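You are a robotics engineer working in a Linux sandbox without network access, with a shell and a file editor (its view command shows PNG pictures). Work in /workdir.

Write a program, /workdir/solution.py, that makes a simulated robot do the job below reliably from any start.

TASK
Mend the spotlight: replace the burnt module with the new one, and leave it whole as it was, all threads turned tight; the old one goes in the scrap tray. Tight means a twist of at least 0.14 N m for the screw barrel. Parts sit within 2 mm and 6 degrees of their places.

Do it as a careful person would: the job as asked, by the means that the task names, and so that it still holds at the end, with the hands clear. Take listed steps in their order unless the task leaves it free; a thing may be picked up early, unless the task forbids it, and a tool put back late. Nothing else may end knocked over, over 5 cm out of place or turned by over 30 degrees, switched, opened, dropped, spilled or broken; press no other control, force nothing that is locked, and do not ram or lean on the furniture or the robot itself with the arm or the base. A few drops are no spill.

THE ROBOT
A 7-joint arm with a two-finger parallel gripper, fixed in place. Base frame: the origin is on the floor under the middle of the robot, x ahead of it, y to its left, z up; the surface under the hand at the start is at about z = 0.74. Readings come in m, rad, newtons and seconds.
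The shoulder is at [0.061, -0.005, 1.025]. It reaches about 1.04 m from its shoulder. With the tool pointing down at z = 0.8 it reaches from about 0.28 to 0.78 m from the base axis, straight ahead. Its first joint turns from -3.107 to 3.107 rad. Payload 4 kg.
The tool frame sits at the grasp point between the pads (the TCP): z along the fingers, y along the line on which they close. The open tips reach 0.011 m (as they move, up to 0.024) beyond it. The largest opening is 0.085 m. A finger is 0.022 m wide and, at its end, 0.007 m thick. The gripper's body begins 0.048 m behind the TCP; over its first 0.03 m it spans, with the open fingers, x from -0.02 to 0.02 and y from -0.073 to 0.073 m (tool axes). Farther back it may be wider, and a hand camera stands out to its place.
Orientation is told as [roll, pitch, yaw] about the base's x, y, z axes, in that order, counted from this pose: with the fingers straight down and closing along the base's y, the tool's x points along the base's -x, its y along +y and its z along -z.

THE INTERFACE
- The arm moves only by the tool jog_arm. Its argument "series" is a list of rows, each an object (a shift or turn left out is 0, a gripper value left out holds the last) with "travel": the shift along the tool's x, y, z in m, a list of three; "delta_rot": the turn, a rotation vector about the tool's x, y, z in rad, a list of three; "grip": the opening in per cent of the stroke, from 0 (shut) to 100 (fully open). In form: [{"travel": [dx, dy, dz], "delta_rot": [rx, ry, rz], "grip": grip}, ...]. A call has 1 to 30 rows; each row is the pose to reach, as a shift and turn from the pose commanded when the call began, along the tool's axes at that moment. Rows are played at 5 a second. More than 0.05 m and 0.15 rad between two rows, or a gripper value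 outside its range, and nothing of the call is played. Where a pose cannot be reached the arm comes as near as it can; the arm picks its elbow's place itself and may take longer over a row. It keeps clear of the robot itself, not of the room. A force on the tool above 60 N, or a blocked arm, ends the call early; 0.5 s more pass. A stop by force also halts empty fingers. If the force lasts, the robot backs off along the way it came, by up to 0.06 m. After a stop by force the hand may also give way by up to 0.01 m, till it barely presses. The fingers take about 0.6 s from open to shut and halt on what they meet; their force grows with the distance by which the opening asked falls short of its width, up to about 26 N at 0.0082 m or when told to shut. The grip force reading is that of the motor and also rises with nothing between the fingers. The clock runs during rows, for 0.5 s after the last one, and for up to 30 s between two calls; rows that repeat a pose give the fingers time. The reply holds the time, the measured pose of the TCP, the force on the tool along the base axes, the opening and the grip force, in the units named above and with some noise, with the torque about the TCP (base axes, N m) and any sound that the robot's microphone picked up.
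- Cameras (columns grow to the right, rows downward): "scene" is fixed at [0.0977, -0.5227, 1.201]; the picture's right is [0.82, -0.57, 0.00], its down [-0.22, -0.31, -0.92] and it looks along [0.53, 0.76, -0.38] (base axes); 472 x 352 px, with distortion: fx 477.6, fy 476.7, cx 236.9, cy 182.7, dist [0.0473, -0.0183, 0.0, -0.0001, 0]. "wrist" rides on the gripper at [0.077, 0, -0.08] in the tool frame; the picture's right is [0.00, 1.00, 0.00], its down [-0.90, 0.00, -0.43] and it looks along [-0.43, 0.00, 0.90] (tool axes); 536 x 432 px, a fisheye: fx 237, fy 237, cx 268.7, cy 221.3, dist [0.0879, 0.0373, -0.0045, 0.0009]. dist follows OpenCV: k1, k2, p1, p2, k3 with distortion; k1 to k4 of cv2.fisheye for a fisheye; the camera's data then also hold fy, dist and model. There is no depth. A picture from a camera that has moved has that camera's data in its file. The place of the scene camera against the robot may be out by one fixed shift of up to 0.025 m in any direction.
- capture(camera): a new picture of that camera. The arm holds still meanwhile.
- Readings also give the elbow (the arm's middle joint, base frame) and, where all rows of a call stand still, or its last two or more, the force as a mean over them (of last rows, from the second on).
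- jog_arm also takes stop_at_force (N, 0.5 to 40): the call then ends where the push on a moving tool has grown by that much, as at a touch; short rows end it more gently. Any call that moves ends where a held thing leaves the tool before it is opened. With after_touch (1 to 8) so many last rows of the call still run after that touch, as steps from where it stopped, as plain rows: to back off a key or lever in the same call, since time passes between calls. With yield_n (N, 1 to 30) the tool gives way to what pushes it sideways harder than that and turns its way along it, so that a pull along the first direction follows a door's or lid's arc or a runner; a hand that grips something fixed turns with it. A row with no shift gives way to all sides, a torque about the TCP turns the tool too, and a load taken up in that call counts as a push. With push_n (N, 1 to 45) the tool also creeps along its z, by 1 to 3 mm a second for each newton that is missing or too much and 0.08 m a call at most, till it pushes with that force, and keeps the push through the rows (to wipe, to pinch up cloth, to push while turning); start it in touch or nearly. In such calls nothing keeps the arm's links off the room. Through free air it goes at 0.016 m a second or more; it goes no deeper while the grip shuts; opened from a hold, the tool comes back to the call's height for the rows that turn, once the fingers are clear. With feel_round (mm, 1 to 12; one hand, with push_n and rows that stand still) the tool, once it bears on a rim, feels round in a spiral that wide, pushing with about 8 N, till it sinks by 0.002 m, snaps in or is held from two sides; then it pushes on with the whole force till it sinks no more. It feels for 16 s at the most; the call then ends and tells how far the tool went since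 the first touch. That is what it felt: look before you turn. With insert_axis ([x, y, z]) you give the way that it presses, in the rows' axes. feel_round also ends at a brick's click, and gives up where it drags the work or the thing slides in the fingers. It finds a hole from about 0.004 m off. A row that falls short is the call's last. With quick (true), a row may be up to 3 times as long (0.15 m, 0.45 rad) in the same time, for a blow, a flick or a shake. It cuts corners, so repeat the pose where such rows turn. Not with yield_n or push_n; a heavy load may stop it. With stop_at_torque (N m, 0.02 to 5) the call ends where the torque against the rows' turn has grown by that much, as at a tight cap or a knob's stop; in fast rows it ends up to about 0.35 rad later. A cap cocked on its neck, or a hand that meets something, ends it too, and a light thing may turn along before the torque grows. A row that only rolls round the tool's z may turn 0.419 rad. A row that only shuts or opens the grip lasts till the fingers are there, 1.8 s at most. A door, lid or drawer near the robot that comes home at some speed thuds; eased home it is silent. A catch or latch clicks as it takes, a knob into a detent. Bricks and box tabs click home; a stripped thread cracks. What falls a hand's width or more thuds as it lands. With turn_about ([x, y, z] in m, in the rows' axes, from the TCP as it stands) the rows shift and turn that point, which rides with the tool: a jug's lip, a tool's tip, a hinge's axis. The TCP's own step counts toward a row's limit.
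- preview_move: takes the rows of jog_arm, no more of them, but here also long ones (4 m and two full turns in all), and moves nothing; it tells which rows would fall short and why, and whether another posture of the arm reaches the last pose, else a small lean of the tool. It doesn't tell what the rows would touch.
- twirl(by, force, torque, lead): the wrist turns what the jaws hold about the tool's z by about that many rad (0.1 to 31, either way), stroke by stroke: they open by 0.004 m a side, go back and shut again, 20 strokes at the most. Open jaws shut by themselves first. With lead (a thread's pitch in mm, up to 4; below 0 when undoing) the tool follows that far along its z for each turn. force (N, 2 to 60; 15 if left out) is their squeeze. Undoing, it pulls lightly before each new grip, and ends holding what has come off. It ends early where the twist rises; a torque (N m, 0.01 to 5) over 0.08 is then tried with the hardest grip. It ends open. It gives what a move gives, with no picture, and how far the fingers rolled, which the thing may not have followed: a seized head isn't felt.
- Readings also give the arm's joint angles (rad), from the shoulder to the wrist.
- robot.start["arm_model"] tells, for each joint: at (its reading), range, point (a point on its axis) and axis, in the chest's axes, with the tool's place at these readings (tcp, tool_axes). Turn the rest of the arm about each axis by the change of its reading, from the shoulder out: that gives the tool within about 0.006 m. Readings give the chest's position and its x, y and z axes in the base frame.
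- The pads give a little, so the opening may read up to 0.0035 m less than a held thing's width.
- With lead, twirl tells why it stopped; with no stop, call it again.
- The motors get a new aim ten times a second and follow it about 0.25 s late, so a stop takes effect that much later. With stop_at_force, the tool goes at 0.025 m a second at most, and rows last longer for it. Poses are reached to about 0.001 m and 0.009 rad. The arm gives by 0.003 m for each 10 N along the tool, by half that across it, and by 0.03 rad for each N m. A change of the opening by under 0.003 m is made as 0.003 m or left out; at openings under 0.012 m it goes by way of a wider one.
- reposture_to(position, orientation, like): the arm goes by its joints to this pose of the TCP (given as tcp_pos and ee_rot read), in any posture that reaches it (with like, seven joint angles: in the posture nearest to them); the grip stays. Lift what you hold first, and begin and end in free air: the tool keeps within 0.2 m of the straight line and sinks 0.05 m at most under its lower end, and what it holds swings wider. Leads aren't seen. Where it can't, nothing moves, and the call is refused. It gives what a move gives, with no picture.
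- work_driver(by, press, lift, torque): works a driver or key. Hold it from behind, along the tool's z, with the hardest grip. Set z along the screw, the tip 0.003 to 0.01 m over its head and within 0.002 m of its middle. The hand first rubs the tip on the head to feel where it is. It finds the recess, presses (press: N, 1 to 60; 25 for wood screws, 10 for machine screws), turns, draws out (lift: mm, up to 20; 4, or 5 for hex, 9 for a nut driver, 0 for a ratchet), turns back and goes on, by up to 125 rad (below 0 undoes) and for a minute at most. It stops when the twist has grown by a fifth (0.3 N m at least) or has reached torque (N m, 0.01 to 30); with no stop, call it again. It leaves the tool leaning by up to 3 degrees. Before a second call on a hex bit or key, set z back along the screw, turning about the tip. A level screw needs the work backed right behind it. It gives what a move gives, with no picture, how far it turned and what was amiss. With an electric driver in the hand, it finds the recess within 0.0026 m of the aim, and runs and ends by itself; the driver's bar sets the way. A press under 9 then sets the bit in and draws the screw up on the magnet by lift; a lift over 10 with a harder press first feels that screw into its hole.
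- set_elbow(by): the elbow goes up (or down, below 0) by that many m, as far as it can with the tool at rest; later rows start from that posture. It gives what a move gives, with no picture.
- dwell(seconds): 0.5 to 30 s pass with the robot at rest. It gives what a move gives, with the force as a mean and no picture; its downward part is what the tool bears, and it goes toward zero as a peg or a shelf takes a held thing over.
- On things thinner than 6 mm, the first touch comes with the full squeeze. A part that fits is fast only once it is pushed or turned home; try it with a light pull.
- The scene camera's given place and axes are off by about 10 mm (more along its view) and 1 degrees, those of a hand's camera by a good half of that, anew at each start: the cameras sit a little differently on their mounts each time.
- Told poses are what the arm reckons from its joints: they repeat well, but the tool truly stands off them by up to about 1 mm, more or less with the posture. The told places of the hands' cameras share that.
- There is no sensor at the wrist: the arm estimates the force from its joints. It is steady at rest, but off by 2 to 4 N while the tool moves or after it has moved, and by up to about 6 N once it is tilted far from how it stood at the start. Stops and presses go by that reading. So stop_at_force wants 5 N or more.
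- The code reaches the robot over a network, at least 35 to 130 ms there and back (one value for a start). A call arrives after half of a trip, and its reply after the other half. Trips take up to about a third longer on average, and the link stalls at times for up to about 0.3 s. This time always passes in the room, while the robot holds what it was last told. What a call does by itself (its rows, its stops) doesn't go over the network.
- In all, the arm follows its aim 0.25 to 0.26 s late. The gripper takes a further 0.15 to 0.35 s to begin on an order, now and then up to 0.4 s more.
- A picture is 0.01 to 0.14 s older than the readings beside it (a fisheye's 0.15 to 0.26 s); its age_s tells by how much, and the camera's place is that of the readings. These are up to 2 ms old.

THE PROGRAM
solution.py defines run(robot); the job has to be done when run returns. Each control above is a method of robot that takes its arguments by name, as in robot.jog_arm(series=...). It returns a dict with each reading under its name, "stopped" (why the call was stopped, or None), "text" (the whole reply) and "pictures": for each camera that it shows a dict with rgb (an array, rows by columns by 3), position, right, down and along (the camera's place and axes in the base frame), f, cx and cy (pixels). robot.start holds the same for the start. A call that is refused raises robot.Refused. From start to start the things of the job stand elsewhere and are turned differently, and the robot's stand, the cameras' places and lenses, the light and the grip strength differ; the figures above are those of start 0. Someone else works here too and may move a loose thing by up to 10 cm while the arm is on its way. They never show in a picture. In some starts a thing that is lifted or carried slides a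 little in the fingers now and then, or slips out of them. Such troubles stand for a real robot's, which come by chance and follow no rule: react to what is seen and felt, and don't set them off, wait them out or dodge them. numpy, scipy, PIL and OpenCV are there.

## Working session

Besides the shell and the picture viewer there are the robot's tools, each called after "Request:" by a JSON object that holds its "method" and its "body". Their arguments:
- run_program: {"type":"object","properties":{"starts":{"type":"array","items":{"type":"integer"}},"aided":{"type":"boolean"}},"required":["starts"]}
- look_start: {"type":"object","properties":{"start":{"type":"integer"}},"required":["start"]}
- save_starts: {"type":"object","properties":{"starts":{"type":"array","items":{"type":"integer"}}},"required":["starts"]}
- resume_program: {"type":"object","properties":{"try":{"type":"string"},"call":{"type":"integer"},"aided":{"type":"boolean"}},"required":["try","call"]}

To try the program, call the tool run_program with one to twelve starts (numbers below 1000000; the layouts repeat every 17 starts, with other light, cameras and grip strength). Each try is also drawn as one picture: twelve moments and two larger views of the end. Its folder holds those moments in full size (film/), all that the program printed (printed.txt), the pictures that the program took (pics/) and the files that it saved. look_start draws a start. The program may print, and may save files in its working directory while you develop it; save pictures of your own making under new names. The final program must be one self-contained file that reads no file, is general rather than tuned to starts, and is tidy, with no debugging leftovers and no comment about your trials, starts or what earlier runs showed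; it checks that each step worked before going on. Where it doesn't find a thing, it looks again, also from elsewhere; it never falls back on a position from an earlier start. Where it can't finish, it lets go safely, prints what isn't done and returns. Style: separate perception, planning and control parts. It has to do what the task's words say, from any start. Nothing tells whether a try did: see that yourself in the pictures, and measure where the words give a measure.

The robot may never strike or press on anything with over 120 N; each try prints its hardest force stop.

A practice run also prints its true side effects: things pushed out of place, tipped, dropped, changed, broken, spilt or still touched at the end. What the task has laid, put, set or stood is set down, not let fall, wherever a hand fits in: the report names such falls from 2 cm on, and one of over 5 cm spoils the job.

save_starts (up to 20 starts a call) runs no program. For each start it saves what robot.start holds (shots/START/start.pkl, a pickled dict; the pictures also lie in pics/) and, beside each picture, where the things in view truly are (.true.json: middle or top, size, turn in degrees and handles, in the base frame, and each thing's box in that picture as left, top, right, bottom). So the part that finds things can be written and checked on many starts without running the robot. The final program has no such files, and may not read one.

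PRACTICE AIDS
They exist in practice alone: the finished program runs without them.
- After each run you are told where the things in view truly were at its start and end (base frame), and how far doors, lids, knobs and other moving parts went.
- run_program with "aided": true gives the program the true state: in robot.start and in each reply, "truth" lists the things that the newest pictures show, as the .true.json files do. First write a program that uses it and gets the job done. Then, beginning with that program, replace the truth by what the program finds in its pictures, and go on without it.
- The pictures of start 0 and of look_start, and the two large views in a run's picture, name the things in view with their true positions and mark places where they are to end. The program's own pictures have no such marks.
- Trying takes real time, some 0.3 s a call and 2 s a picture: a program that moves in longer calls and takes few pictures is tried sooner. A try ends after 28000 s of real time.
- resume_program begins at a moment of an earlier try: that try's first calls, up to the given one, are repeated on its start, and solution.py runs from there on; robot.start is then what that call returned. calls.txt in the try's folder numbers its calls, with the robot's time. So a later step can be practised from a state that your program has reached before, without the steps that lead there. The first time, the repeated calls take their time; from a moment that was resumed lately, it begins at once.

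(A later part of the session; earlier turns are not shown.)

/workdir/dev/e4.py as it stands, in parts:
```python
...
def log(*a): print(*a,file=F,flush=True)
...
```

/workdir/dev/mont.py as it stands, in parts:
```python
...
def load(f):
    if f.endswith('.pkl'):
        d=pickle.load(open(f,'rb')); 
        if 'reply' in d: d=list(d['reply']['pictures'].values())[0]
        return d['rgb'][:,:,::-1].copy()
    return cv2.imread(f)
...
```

```bash
cd /workdir && ls && ls dev runs && cat dev/e4.py
```

```text
dev
pics
runs
shots
solution.py
start0
v
dev:
base.py
e1.py
e2.py
e3.py
e4.py
mont.py

runs:
002_start0
003_start0
004_start0
005_start0
006_start0
007_start0
008_start0
009_start0
010_start0
011_start0
012_start0
013_start1
013_start2
013_start3
013_start4
013_start5
013_start6
013_start7
013_start8
014_start13
014_start14
014_start7
014_start8
015_start1
015_start10
015_start11
015_start12
015_start13
015_start14
015_start15
015_start5
015_start6
015_start7
015_start8
015_start9
import numpy as np, cv2, pickle
from scipy.spatial.transform import Rotation as Rot
np.set_printoptions(precision=4,suppress=True,linewidth=200)
R0=np.diag([-1.,1.,-1.])
def rot_of(e): return Rot.from_euler('xyz',e).as_matrix()@R0
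def down(yaw=0,pitch=0,roll=0): return rot_of([roll,pitch,yaw])
SH=np.array([0.06,0,1.025]); Y=-np.pi/2
def tip(w): return 0.011+np.sqrt(0.0575**2-(w/2-0.0055)**2)-0.044
def stretch(p,R): return np.linalg.norm(np.array(p)-0.3095*R[:,2]-SH)
def inreach(p,R,lim=0.724):
    p=np.array(p,float); d=SH-p; d[2]=0; d/=np.linalg.norm(d)
    while stretch(p,R)>lim: p=p+0.001*d
    return p
F=open('log.txt','w')
def log(*a): print(*a,file=F,flush=True)
class Arm:
    held=None
    def __init__(s,robot): s.r=robot; s.last=robot.start; s.sync()
    def sync(s): s.cp=s.p.copy(); s.cR=s.R.copy()
    @property
    def p(s): return np.array(s.last['tcp_pos'])
    @property
    def R(s): return rot_of(s.last['ee_rot'])
    def call(s,name,**k):
        r=s.last=getattr(s.r,name)(**k)
        if r.get('heard') or (r['stopped'] and 'as much as was asked' not in r['stopped']) or 'out of reach' in r['text']: log('  !!',r['time'],r.get('heard'),r['stopped'],r['tcp_pos'],r['gripper_width'],[l for l in r['text'].split('\n') if 'reach' in l])
        return r
    def rows(s,poses,**k):
        ser=[]
        for p,R,g in poses:
            row={'travel':(s.cR.T@(np.array(p)-s.cp)).tolist(),'delta_rot':Rot.from_matrix(s.cR.T@R).as_rotvec().tolist()}
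            if g is not None: row['grip']=float(g)
            ser.append(row)
        s.call('jog_arm',series=ser,**k)
        if s.last['stopped'] or 'out of reach' in s.last['text']: s.sync(); ok=False
        else: s.cp=np.array(poses[-1][0],float); s.cR=poses[-1][1]; ok=True
        if s.held and (s.last['gripper_width']<W[s.held]-0.005 or 'left the tool' in (s.last['stopped'] or '')): raise Lost()
        return ok
    def go(s,p=None,R=None,g=None,step=0.035,rstep=0.14,hold=0,**k):
        p=s.cp if p is None else np.array(p,float); R=s.cR if R is None else R
        p=inreach(p,R)
        rv=Rot.from_matrix(s.cR.T@R).as_rotvec()
        n=max(1,int(np.ceil(max(np.linalg.norm(p-s.cp)/step,np.linalg.norm(rv)/rstep))))
        poses=[(s.cp+(p-s.cp)*i/n,s.cR@Rot.from_rotvec(rv*i/n).as_matrix(),g) for i in range(1,n+1)]
        poses+=[poses[-1]]*hold
        for i in range(0,len(poses),22):
            if not s.rows(poses[i:i+22],**k): return
        if hold>=2 and np.linalg.norm(s.p-s.cp)<0.004:
            s.cp=s.cp+0.25*(s.p-s.cp); s.cR=s.cR@Rot.from_rotvec(0.25*Rot.from_matrix(s.cR.T@s.R).as_rotvec()).as_matrix()
LOG=[]; K={}
class Lost(Exception): pass
H={'screw barrel':0.066,'frosted lens':0.013,'reflector cup':0.031,'module clamp':0.009,'burnt module':0.003,'module':0.003}
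W={'screw barrel':0.058,'frosted lens':0.047,'reflector cup':0.046,'module clamp':0.03,'burnt module':0.028,'module':0.028}
def shot(a,tag,cam='wrist'):
    r=a.r.capture(camera=cam); t=r['truth']; T={x['name']:x for x in (t['things'] if isinstance(t,dict) else t)}; pic=r['pictures'][cam]
    n=len(LOG); cv2.imwrite(f'p{n:03d}.png',pic['rgb'][:,:,::-1])
    LOG.append({'tag':tag,'truth':T,'cam':{k:v for k,v in pic.items() if k!='rgb'},'last':{k:v for k,v in a.last.items() if k not in('pictures','truth')},'cmd':(a.cp,a.cR)})
    pickle.dump(LOG,open('log.pkl','wb'))
    for k,t in T.items():
        p=np.array(t.get('centre',t.get('top')))
        if k in K and k!=a.held and 'bulb' not in k and np.linalg.norm(p[:2]-K[k]['p'][:2])>0.004: log('!! MOVED',k,K[k]['p'],p,t['yaw'],t.get('tilt'),tag,a.last['time'])
        K[k]=dict(t,p=p)
    if a.held in T:
        t=T[a.held]; v=a.R.T@(np.array(t['centre'])-a.p)*1000
        if not tag.endswith('shut') and (np.linalg.norm(v-a.v)>1.8 or abs(t['tilt']-a.tilt)>1): log('!! SLID',tag,v-a.v,t['tilt'],a.last['time'])
        a.v=v; a.tilt=t['tilt']
        log('    ',n,tag,'inhand',v.round(1),'tilt',t['tilt'],'w',a.last['gripper_width'],'ff',a.last['finger_force'])
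    return T
def at(a,c,z,yaw,off=0,lean=0,**k):
    a.go([c[0]+off*np.cos(yaw),c[1]+off*np.sin(yaw),z],down(yaw,lean),**k)
def up(a): a.go([a.cp[0],a.cp[1],max(a.cp[2],0.9)])
def pick(a,name,depth,lift=0.03,pre=None):
    w=W[name]; yaw=Y
    for i in range(3):
        c=K[name]['p']; top=K[name]['foot_top_z'][1]; z=max(top-depth,0.741)+tip(w)
        if w<0.04: yaw=np.radians((K[name]['yaw']+190)%180-190)
        if i==0:
            up(a); at(a,c,max(0.9,top+0.04),yaw,0.06,g=100); at(a,c,top+0.04,yaw,0.06,hold=2); shot(a,name+':above')
        elif i==1:
            at(a,c,top+0.035,yaw,hold=2); shot(a,name+':hover')
    lean=0
    while stretch([c[0],c[1],z+lift],down(yaw,lean))>0.72 and lean<0.3 and name=='module': lean+=0.01
    c=c-down(yaw,lean)[:,2]*0.02*[1,1,0]; a.lean=lean
    at(a,c,z+0.02,yaw,lean=lean,g=(w+0.014)/0.085*100,hold=2)
    at(a,c,z,yaw,lean=lean,step=0.01,hold=1); a.go(g=0); a.held=name; shot(a,name+':shut')
    if pre: pre(c,z,yaw)
    at(a,c,z+0.012,yaw,lean=lean,step=0.003); at(a,c,z+lift,yaw,lean=lean,step=0.01,hold=2); shot(a,name+':lifted')
def put(a,c,foot,h=0.012,push=0):
    name=a.held; w=W[name]; yaw=Y; lean=a.lean
    up(a)
    t=shot(a,name+':high')[name]; z=foot+a.p[2]-(t['centre'][2]-H[name]/2)
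    a.go([a.cp[0],a.cp[1],max(a.cp[2],z+h+0.005)])
    at(a,c(),a.cp[2],yaw,0.06,lean); at(a,c(),z+h+0.012+0.03*(name=='burnt module'),yaw,0.06,lean,hold=2); shot(a,name+':seat')
    at(a,c(),a.cp[2],yaw,lean=lean)
    at(a,c(),z+h,yaw,lean=lean,hold=2); T=shot(a,name+':over')
    t=T[name]; z=foot+a.p[2]-(t['centre'][2]-H[name]/2); off=np.array(t['centre'][:2])-a.p[:2]
    c=np.array(c()[:2])-off*(np.abs(off)>0.0012)
    if h>0.02: at(a,c,z+0.012,yaw,lean=lean,step=0.005,stop_at_force=8)
    at(a,c,z-0.004,yaw,lean=lean,step=0.0015,stop_at_force=6); log('   dz',a.p[2]-z)
    if push: 
        at(a,c,z-push,yaw,lean=lean,step=0.002,hold=2); log('push',a.last['force']); at(a,c,a.p[2],yaw,lean=lean,step=0.004)
    shot(a,name+':down'); a.held=None
    a.go(g=(w+0.014)/0.085*100); at(a,c,foot+H[name]+0.035,yaw,lean=lean,step=0.015,hold=2,); T=shot(a,name+':left'); log('  left',T.get(name))
def run(robot):
    a=Arm(robot)
    try: job(a)
    except Lost:
        n=a.held; a.held=None; a.go(hold=4); shot(a,n+':lost'); shot(a,n+':lost','scene'); log('!! LOST',K[n]); print('LOST',n)
def job(a):
    shot(a,'start'); shot(a,'start','scene')
    a.call('reposture_to',position=[0.55,0.05,1.08],orientation=[0,0,Y],like=[0.1,0.4,0,1.3,0,1.45,1.47]); a.sync(); a.go(hold=2); shot(a,'survey')
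    c=K['screw barrel']['p'].copy(); m=K['module']['p'].copy()
    for q,top,tag in ((m,0.761,'calm'),(c,0.862,'calb')):
        for yaw,pitch,off,side,h in ((Y,0,0,0,0.14),(Y,0,0,0,0.035),(Y,0,0.07,-0.04,0.04),(Y,-0.5,0,0,0.04),(-0.3,0,0.0,0,0.035),(-0.3,-0.4,0.04,0,0.08),(-2,0,0.05,0,0.1),(-3.4,0,0,0,0.035),(-4.6,0,0,0,0.035),(-3.1,0,0.07,0,0.08),(Y,0,0,0,0.15)):
            a.go([q[0]+off*np.cos(yaw)+side,q[1]+off*np.sin(yaw),top+h],down(yaw,pitch),hold=2); shot(a,tag)
    def unscrew(c,z,yaw):
        for i in range(7):
            a.go(g=82)
            a.rows([([c[0],c[1],z+0.00075*min(i,6)],down(Y),None)])
            a.rows([(a.cp,down(Y-np.pi*k/8),None) for k in range(1,9)]); a.go(g=0)
            a.rows([(a.cp+[0,0,0.00075*k/22],down(Y-np.pi+np.pi*k/22),None) for k in range(1,23)])
    def twist(c,z,yaw):
        for d in (-0.05,0.05,-0.08,0.08):
            at(a,c,z,yaw+d,rstep=0.02,hold=1); h=a.last.get('heard'); log('   twist',d,h)
            if h: break
        at(a,c,z,yaw,rstep=0.03)
    P=[c+d for d in ([-0.15,0,0],[-0.15,0.115,0],[-0.15,0.23,0],[-0.17,0.33,0])]
    pick(a,'screw barrel',0.04,0.072,unscrew); put(a,lambda:P[0],0.74)
    pick(a,'frosted lens',0.008); put(a,lambda:P[1],0.74)
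    pick(a,'reflector cup',0.012); put(a,lambda:P[2],0.74)
    pick(a,'module clamp',0.008,pre=twist); put(a,lambda:P[3],0.74)
    pick(a,'burnt module',0.005); put(a,lambda:K['scrap tray']['p'],0.746)
    b=lambda: (c if np.abs(K['spotlight body']['p']-c)[:2].max()<0.0015 else K['spotlight body']['p'])
    pick(a,'module',0.006); put(a,b,0.813)
    pick(a,'module clamp',0.0075); put(a,b,0.816,push=0.014)
    pick(a,'reflector cup',0.012); put(a,b,0.818)
    pick(a,'frosted lens',0.008); put(a,b,0.845)
    pick(a,'screw barrel',0.04); put(a,b,0.8005,h=0.064)
```

```bash
cd /workdir && cat dev/mont.py && cat dev/base.py && ls runs/015_start1 | head -100 && cat shots/0/pics/*wrist*.json
```

```text
import sys,pickle,cv2,numpy as np,os
def load(f):
    if f.endswith('.pkl'):
        d=pickle.load(open(f,'rb')); 
        if 'reply' in d: d=list(d['reply']['pictures'].values())[0]
        return d['rgb'][:,:,::-1].copy()
    return cv2.imread(f)
if __name__=='__main__':
    out=sys.argv[1]; cols=int(sys.argv[2]); sc=float(sys.argv[3]); crop=sys.argv[4]; ims=[]
    for f in sys.argv[5:]:
        im=load(f)
        if crop!='-':
            x0,y0,x1,y1=map(int,crop.split(',')); im=im[y0:y1,x0:x1]
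        im=cv2.resize(im,None,fx=sc,fy=sc,interpolation=cv2.INTER_CUBIC if sc>=1 else cv2.INTER_AREA)
        cv2.putText(im,f.replace('runs/','').replace('start','s')[-34:-4],(3,14),0,0.45,(0,255,255),1); ims.append(im)
    H=max(i.shape[0] for i in ims); W=max(i.shape[1] for i in ims)
    ims=[cv2.copyMakeBorder(i,0,H-i.shape[0],0,W-i.shape[1],0) for i in ims]
    while len(ims)%cols: ims.append(ims[0]*0)
    cv2.imwrite(out,np.vstack([np.hstack(ims[i:i+cols]) for i in range(0,len(ims),cols)]))
import numpy as np, cv2, pickle, time
from scipy.spatial.transform import Rotation as Rot
R0=np.diag([-1.,1.,-1.])
def rot_of(e): return Rot.from_euler('xyz',e).as_matrix()@R0
def down(yaw=0,pitch=0,roll=0): return rot_of([roll,pitch,yaw])
np.set_printoptions(precision=4,suppress=True,linewidth=200)
class Arm:
    def __init__(s,robot):
        s.r=robot; s.last=robot.start; s.sync(); s.n=0; s.log=[]
    def sync(s):
        s.cp=s.p.copy(); s.cR=s.R.copy()
    @property
    def p(s): return np.array(s.last['tcp_pos'])
    @property
    def R(s): return rot_of(s.last['ee_rot'])
    def show(s,tag=''):
        l=s.last
        print(tag,'t',l['time'],'p',l['tcp_pos'],'r',l['ee_rot'],'F',l['force'],'T',l['torque'],'w',l['gripper_width'],'ff',l['finger_force'],'stop',l['stopped'],'cmd',s.cp)
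    def call(s,name,**k):
        s.last=getattr(s.r,name)(**k); return s.last
    def rows(s,poses,**k):
        ser=[]
        for p,R,g in poses:
            row={'travel':(s.cR.T@(np.array(p)-s.cp)).tolist(),'delta_rot':Rot.from_matrix(s.cR.T@R).as_rotvec().tolist()}
            if g is not None: row['grip']=float(g)
            ser.append(row)
        s.call('jog_arm',series=ser,**k)
        if s.last['stopped'] or 'push_n' in k or 'yield_n' in k: s.sync()
        else: s.cp=np.array(poses[-1][0],float); s.cR=poses[-1][1]
        return s.last
    def go(s,p=None,R=None,g=None,step=0.035,rstep=0.14,hold=0,**k):
        p=s.cp if p is None else np.array(p,float); R=s.cR if R is None else R
        rv=Rot.from_matrix(s.cR.T@R).as_rotvec()
        n=max(1,int(np.ceil(max(np.linalg.norm(p-s.cp)/step,np.linalg.norm(rv)/rstep))))
        poses=[(s.cp+(p-s.cp)*i/n,s.cR@Rot.from_rotvec(rv*i/n).as_matrix(),g) for i in range(1,n+1)]
        poses+=[poses[-1]]*hold
        for i in range(0,len(poses),20):
            s.rows(poses[i:i+20],**k)
            if s.last['stopped']: break
        return s.last
    def grip(s,w): return s.go(g=np.clip(w/0.085*100,0,100),hold=2)
    def snap(s,name,cam='wrist'):
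        r=s.r.capture(camera=cam)
        pickle.dump({'reply':r,'last':{k:v for k,v in s.last.items() if k!='pictures'}},open(f'{name}.pkl','wb'))
        return r
def truth(r,pr=True):
    t=r.get('truth')
    if pr:
        for x in (t['things'] if isinstance(t,dict) else t): print('   ',x)
    return {x['name']:x for x in (t['things'] if isinstance(t,dict) else t)}
def tr(a,name,cam='scene',names=None):
    T=truth(a.snap(name,cam),False)
    for n,t in T.items():
        if n not in ('scrap tray','leaflet') and (names is None or n in names): print('     ',n,t['centre'],t['size'],t['yaw'],t['tilt'],t['foot_top_z'])
    return T
def views(a,c,top,name):
    a.go([c[0],c[1],0.95],down(0),g=100)
    a.go([c[0],c[1],top+0.03],down(0)); tr(a,name+'0','wrist')
    a.go([c[0]+0.06,c[1],top+0.02],down(0)); a.snap(name+'1')
    a.go([c[0],c[1],top+0.04],down(0));
    a.go([c[0]-0.01,c[1],top+0.025],down(0,-0.7)); a.snap(name+'2')
    a.go([c[0],c[1],top+0.04],down(0));
    a.go([c[0],c[1],top+0.03],down(-np.pi/2)); a.snap(name+'3')
    a.go([c[0],c[1]+0.01,top+0.025],down(-np.pi/2,-0.7)); a.snap(name+'4')
    a.go([c[0],c[1],top+0.04],down(-np.pi/2))
    a.go([c[0],c[1],top+0.04],down(0)); tr(a,name+'5')
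def tip(w): return 0.011+np.sqrt(0.0575**2-(w/2-0.0055)**2)-0.044
def settle(a,p,R,n=3,tol=0.0003):
    p=np.array(p,float)
    for i in range(n):
        e=p-a.p
        if np.linalg.norm(e)<tol: break
        a.go(a.cp+e); print('   settle',e*1000,(p-a.p)*1000)
def pick(a,c,ztip,w,yaw,name):
    z=ztip+tip(w)
    a.go([c[0],c[1],z+0.03],down(yaw),g=(w+0.012)/0.085*100); a.go([c[0],c[1],z],step=0.01); settle(a,[c[0],c[1],z],None); a.show('at'); a.snap(name+'g0')
    a.go(g=0); a.show('shut'); a.snap(name+'g1')
    a.go([c[0],c[1],z+0.012],step=0.002); a.show('up'); 
    a.go([c[0],c[1],z+0.04],step=0.01); tr(a,name+'g2','wrist')
    return z
def put(a,c,z,w,name):
    a.go([c[0],c[1],a.cp[2]]); a.go([c[0],c[1],z+0.006]); a.snap(name+'p0'); a.show()
    a.go([c[0],c[1],z-0.004],step=0.001,stop_at_force=5); a.show('touch')
    a.go(g=(w+0.012)/0.085*100); a.snap(name+'p1'); a.go([c[0],c[1],z+0.03]); tr(a,name+'p2','wrist')
    a.go([c[0],c[1],0.9],g=100)
def extra(a):
    x=[l for l in a.last['text'].split('\n') if not l.startswith(('time','tcp','ee_','force','torque','gripper','finger_','joint','elbow','chest','mean'))]
    if x: print('   >>',x, [k for k in a.last if k not in ('stopped', 'text', 'time', 'tcp_pos', 'ee_rot', 'force', 'torque', 'gripper_width', 'finger_force', 'joint angles', 'elbow', "joints allow a turn about the tool's z of", 'chest position', 'chest axes', 'truth', 'pictures','mean force')])
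def st(a,tag):
    T=truth(a.r.capture(camera='wrist'),False); l=a.last
    b=T['spotlight body']; c=T['module clamp']
    print(tag,l['tcp_pos'],'F',l.get('mean force',l['force']),'T',l['torque'],'body',b['centre'][2],b['tilt'],b['yaw'],'clamp',c['centre'][2],c['tilt'],l.get('heard'),l['stopped'] and l['stopped'][:40])
    return T
calls.txt
film
film.png
log.pkl
log.txt
p000.png
p001.png
p002.png
p003.png
p004.png
p005.png
p006.png
p007.png
p008.png
p009.png
p010.png
p011.png
p012.png
p013.png
p014.png
p015.png
p016.png
p017.png
p018.png
p019.png
p020.png
p021.png
p022.png
p023.png
p024.png
p025.png
p026.png
p027.png
p028.png
p029.png
p030.png
p031.png
p032.png
p033.png
p034.png
p035.png
p036.png
p037.png
p038.png
p039.png
p040.png
p041.png
p042.png
p043.png
p044.png
p045.png
p046.png
p047.png
p048.png
p049.png
p050.png
p051.png
p052.png
p053.png
p054.png
p055.png
p056.png
p057.png
p058.png
p059.png
p060.png
p061.png
p062.png
p063.png
p064.png
p065.png
p066.png
p067.png
p068.png
p069.png
p070.png
p071.png
p072.png
p073.png
p074.png
p075.png
p076.png
p077.png
p078.png
p079.png
p080.png
p081.png
p082.png
p083.png
p084.png
p085.png
p086.png
p087.png
p088.png
p089.png
p090.png
p091.png
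p092.png
pics
printed.txt
{"position": [0.3243, 0.2253, 1.1801], "right": [0.0008, 1.0, -0.0002], "down": [0.9024, -0.0007, 0.4309], "along": [0.4309, -0.0005, -0.9024], "f": 237.0, "cx": 268.7, "cy": 221.3, "fy": 237.0, "dist": [0.0879, 0.0373, -0.0045, 0.0009], "model": "fisheye", "age_s": 0.195}{"time_s": 0.0, "things": [{"name": "module", "centre": [0.602, 0.33, 0.759], "size": [0.038, 0.028, 0.003], "yaw": -90.0, "tilt": 0, "foot_top_z": [0.758, 0.761], "box": [309, 249, 328, 260]}, {"name": "frosted lens", "centre": [0.642, 0.13, 0.852], "size": [0.047, 0.047, 0.013], "yaw": -90.0, "tilt": 0, "foot_top_z": [0.845, 0.858], "box": [210, 293, 230, 307]}, {"name": "screw barrel", "centre": [0.642, 0.13, 0.829], "size": [0.058, 0.058, 0.066], "yaw": -90.0, "tilt": 0, "foot_top_z": [0.796, 0.862], "box": [205, 267, 239, 310]}, {"name": "scrap tray", "top": [0.549, -0.117, 0.744], "size": [0.124, 0.094], "yaw": -114.0}, {"name": "spotlight body", "centre": [0.642, 0.13, 0.784], "size": [0.062, 0.062, 0.076], "yaw": -90.0, "tilt": 0, "foot_top_z": [0.746, 0.822], "box": [210, 257, 243, 289]}]}
```

```bash
cd /workdir && python3 -c "
import pickle
L=pickle.load(open('runs/015_start1/log.pkl','rb'))
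for i,l in enumerate(L): print(i,l['tag'],end='; ')
print(L[30]['cam']); print(L[30]['last'])
" && python3 dev/mont.py v/a.png 3 1 - runs/015_start1/p00{0,2,3,4,5,6}.png runs/015_start1/p01{4,5,6}.png
```

```text
0 start; 1 start; 2 survey; 3 calm; 4 calm; 5 calm; 6 calm; 7 calm; 8 calm; 9 calm; 10 calm; 11 calm; 12 calm; 13 calm; 14 calb; 15 calb; 16 calb; 17 calb; 18 calb; 19 calb; 20 calb; 21 calb; 22 calb; 23 calb; 24 calb; 25 screw barrel:above; 26 screw barrel:hover; 27 screw barrel:shut; 28 screw barrel:lifted; 29 screw barrel:high; 30 screw barrel:seat; 31 screw barrel:over; 32 screw barrel:down; 33 screw barrel:left; 34 frosted lens:above; 35 frosted lens:hover; 36 frosted lens:shut; 37 frosted lens:lifted; 38 frosted lens:high; 39 frosted lens:seat; 40 frosted lens:over; 41 frosted lens:down; 42 frosted lens:left; 43 reflector cup:above; 44 reflector cup:hover; 45 reflector cup:shut; 46 reflector cup:lifted; 47 reflector cup:high; 48 reflector cup:seat; 49 reflector cup:over; 50 reflector cup:down; 51 reflector cup:left; 52 module clamp:above; 53 module clamp:hover; 54 module clamp:shut; 55 module clamp:lifted; 56 module clamp:high; 57 module clamp:seat; 58 module clamp:over; 59 module clamp:down; 60 module clamp:left; 61 burnt module:above; 62 burnt module:hover; 63 burnt module:shut; 64 burnt module:lifted; 65 burnt module:high; 66 burnt module:seat; 67 burnt module:over; 68 burnt module:down; 69 burnt module:left; 70 module:above; 71 module:hover; 72 module:shut; 73 module:lifted; 74 module:high; 75 module:seat; 76 module:over; 77 module:down; 78 module:left; 79 module clamp:above; 80 module clamp:hover; 81 module clamp:shut; 82 module clamp:lifted; 83 module clamp:high; 84 module clamp:seat; 85 module clamp:over; 86 module clamp:down; 87 module clamp:left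; 88 reflector cup:above; 89 reflector cup:hover; 90 reflector cup:shut; 91 reflector cup:lost; 92 reflector cup:lost; {'position': array([0.5922, 0.0468, 0.8904]), 'right': array([ 1.e+00,  7.e-04, -2.e-04]), 'down': array([ 7.000e-04, -9.030e-01,  4.296e-01]), 'along': array([ 1.000e-04, -4.296e-01, -9.030e-01]), 'f': 237.0, 'cx': 268.7, 'cy': 221.3, 'fy': 237.0, 'dist': array([ 0.0879,  0.0373, -0.0045,  0.0009]), 'model': 'fisheye', 'age_s': 0.236}
{'stopped': None, 'text': "time: 163.4\ntcp_pos: [0.5918, -0.0301, 0.8107]\nee_rot: [0.0, 0.0, -1.571]\nforce: [0.4, -0.9, -0.6]\nmean force: [0.8, -0.6, -1.44]\ntorque: [0.25, 0.01, -0.02]\ngripper_width: 0.0583\nfinger_force: 40.8\njoint angles: [0.307, 0.845, 0.641, 1.524, -0.574, 0.969, 2.077]\nelbow: [0.3638, 0.089, 1.301]\njoints allow a turn about the tool's z of: [5.585, -2.094]\nchest position: [0.0, 0.0, 1.0249]\nchest axes: [[1.0, 0.0, 0.0], [0.0, 1.0, 0.0], [0.0, 0.0, 1.0]]", 'time': 163.4, 'tcp_pos': [0.5918, -0.0301, 0.8107], 'ee_rot': [0.0, 0.0, -1.571], 'force': [0.4, -0.9, -0.6], 'mean force': [0.8, -0.6, -1.44], 'torque': [0.25, 0.01, -0.02], 'gripper_width': 0.0583, 'finger_force': 40.8, 'joint angles': [0.307, 0.845, 0.641, 1.524, -0.574, 0.969, 2.077], 'elbow': [0.3638, 0.089, 1.301], "joints allow a turn about the tool's z of": [5.585, -2.094], 'chest position': [0.0, 0.0, 1.0249], 'chest axes': [[1.0, 0.0, 0.0], [0.0, 1.0, 0.0], [0.0, 0.0, 1.0]]}
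```

View /workdir/v/a.png

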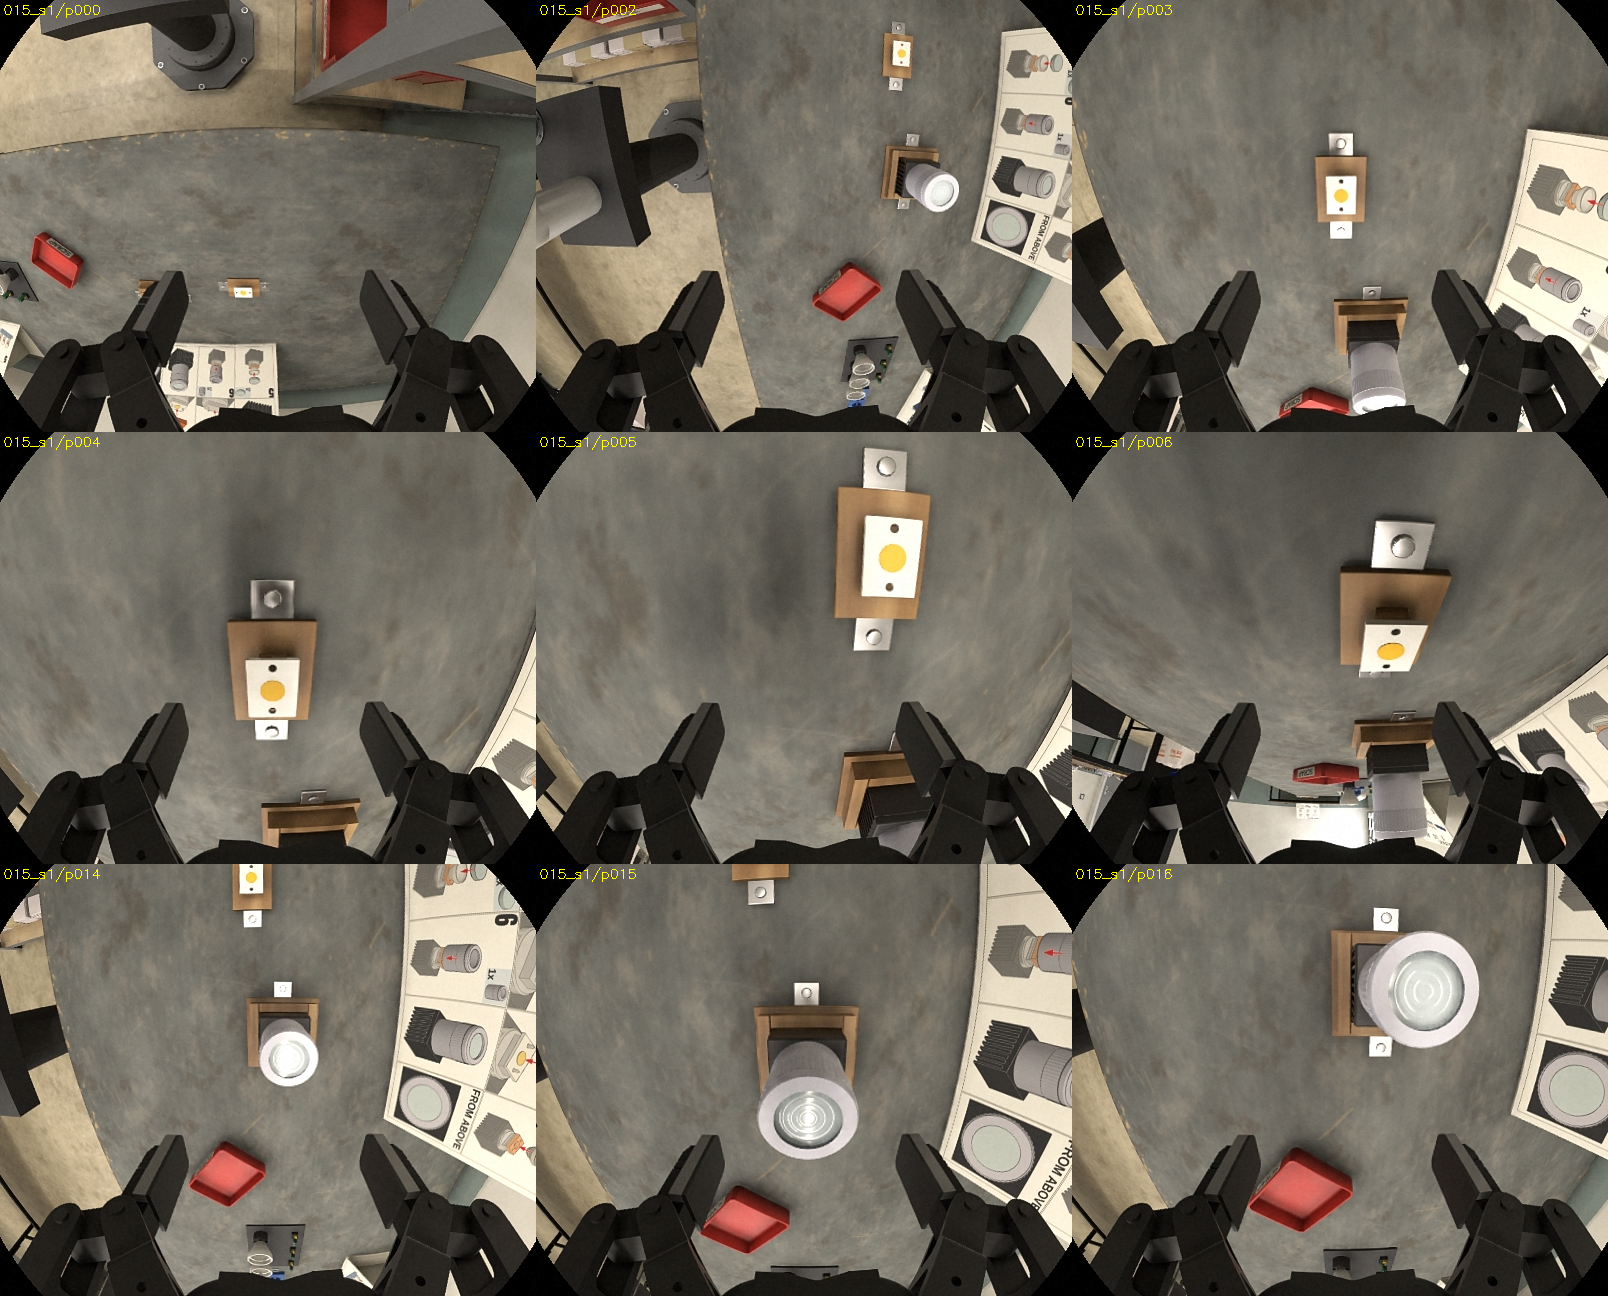

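```bash
cd /workdir && python3 dev/mont.py v/a.png 6 1 118,60,418,400 runs/015_start6/p0{25,26,27,28,31,33,34,35,36,37,40,42,43,44,45,46,49,51}.png && python3 dev/mont.py v/b.png 6 1 118,60,418,400 runs/015_start6/p0{52,53,54,55,58,60,61,62,63,64,67,69,70,71,72,73,75,76,77,78,85,86,87,88}.png
```

```text
(no output)
```

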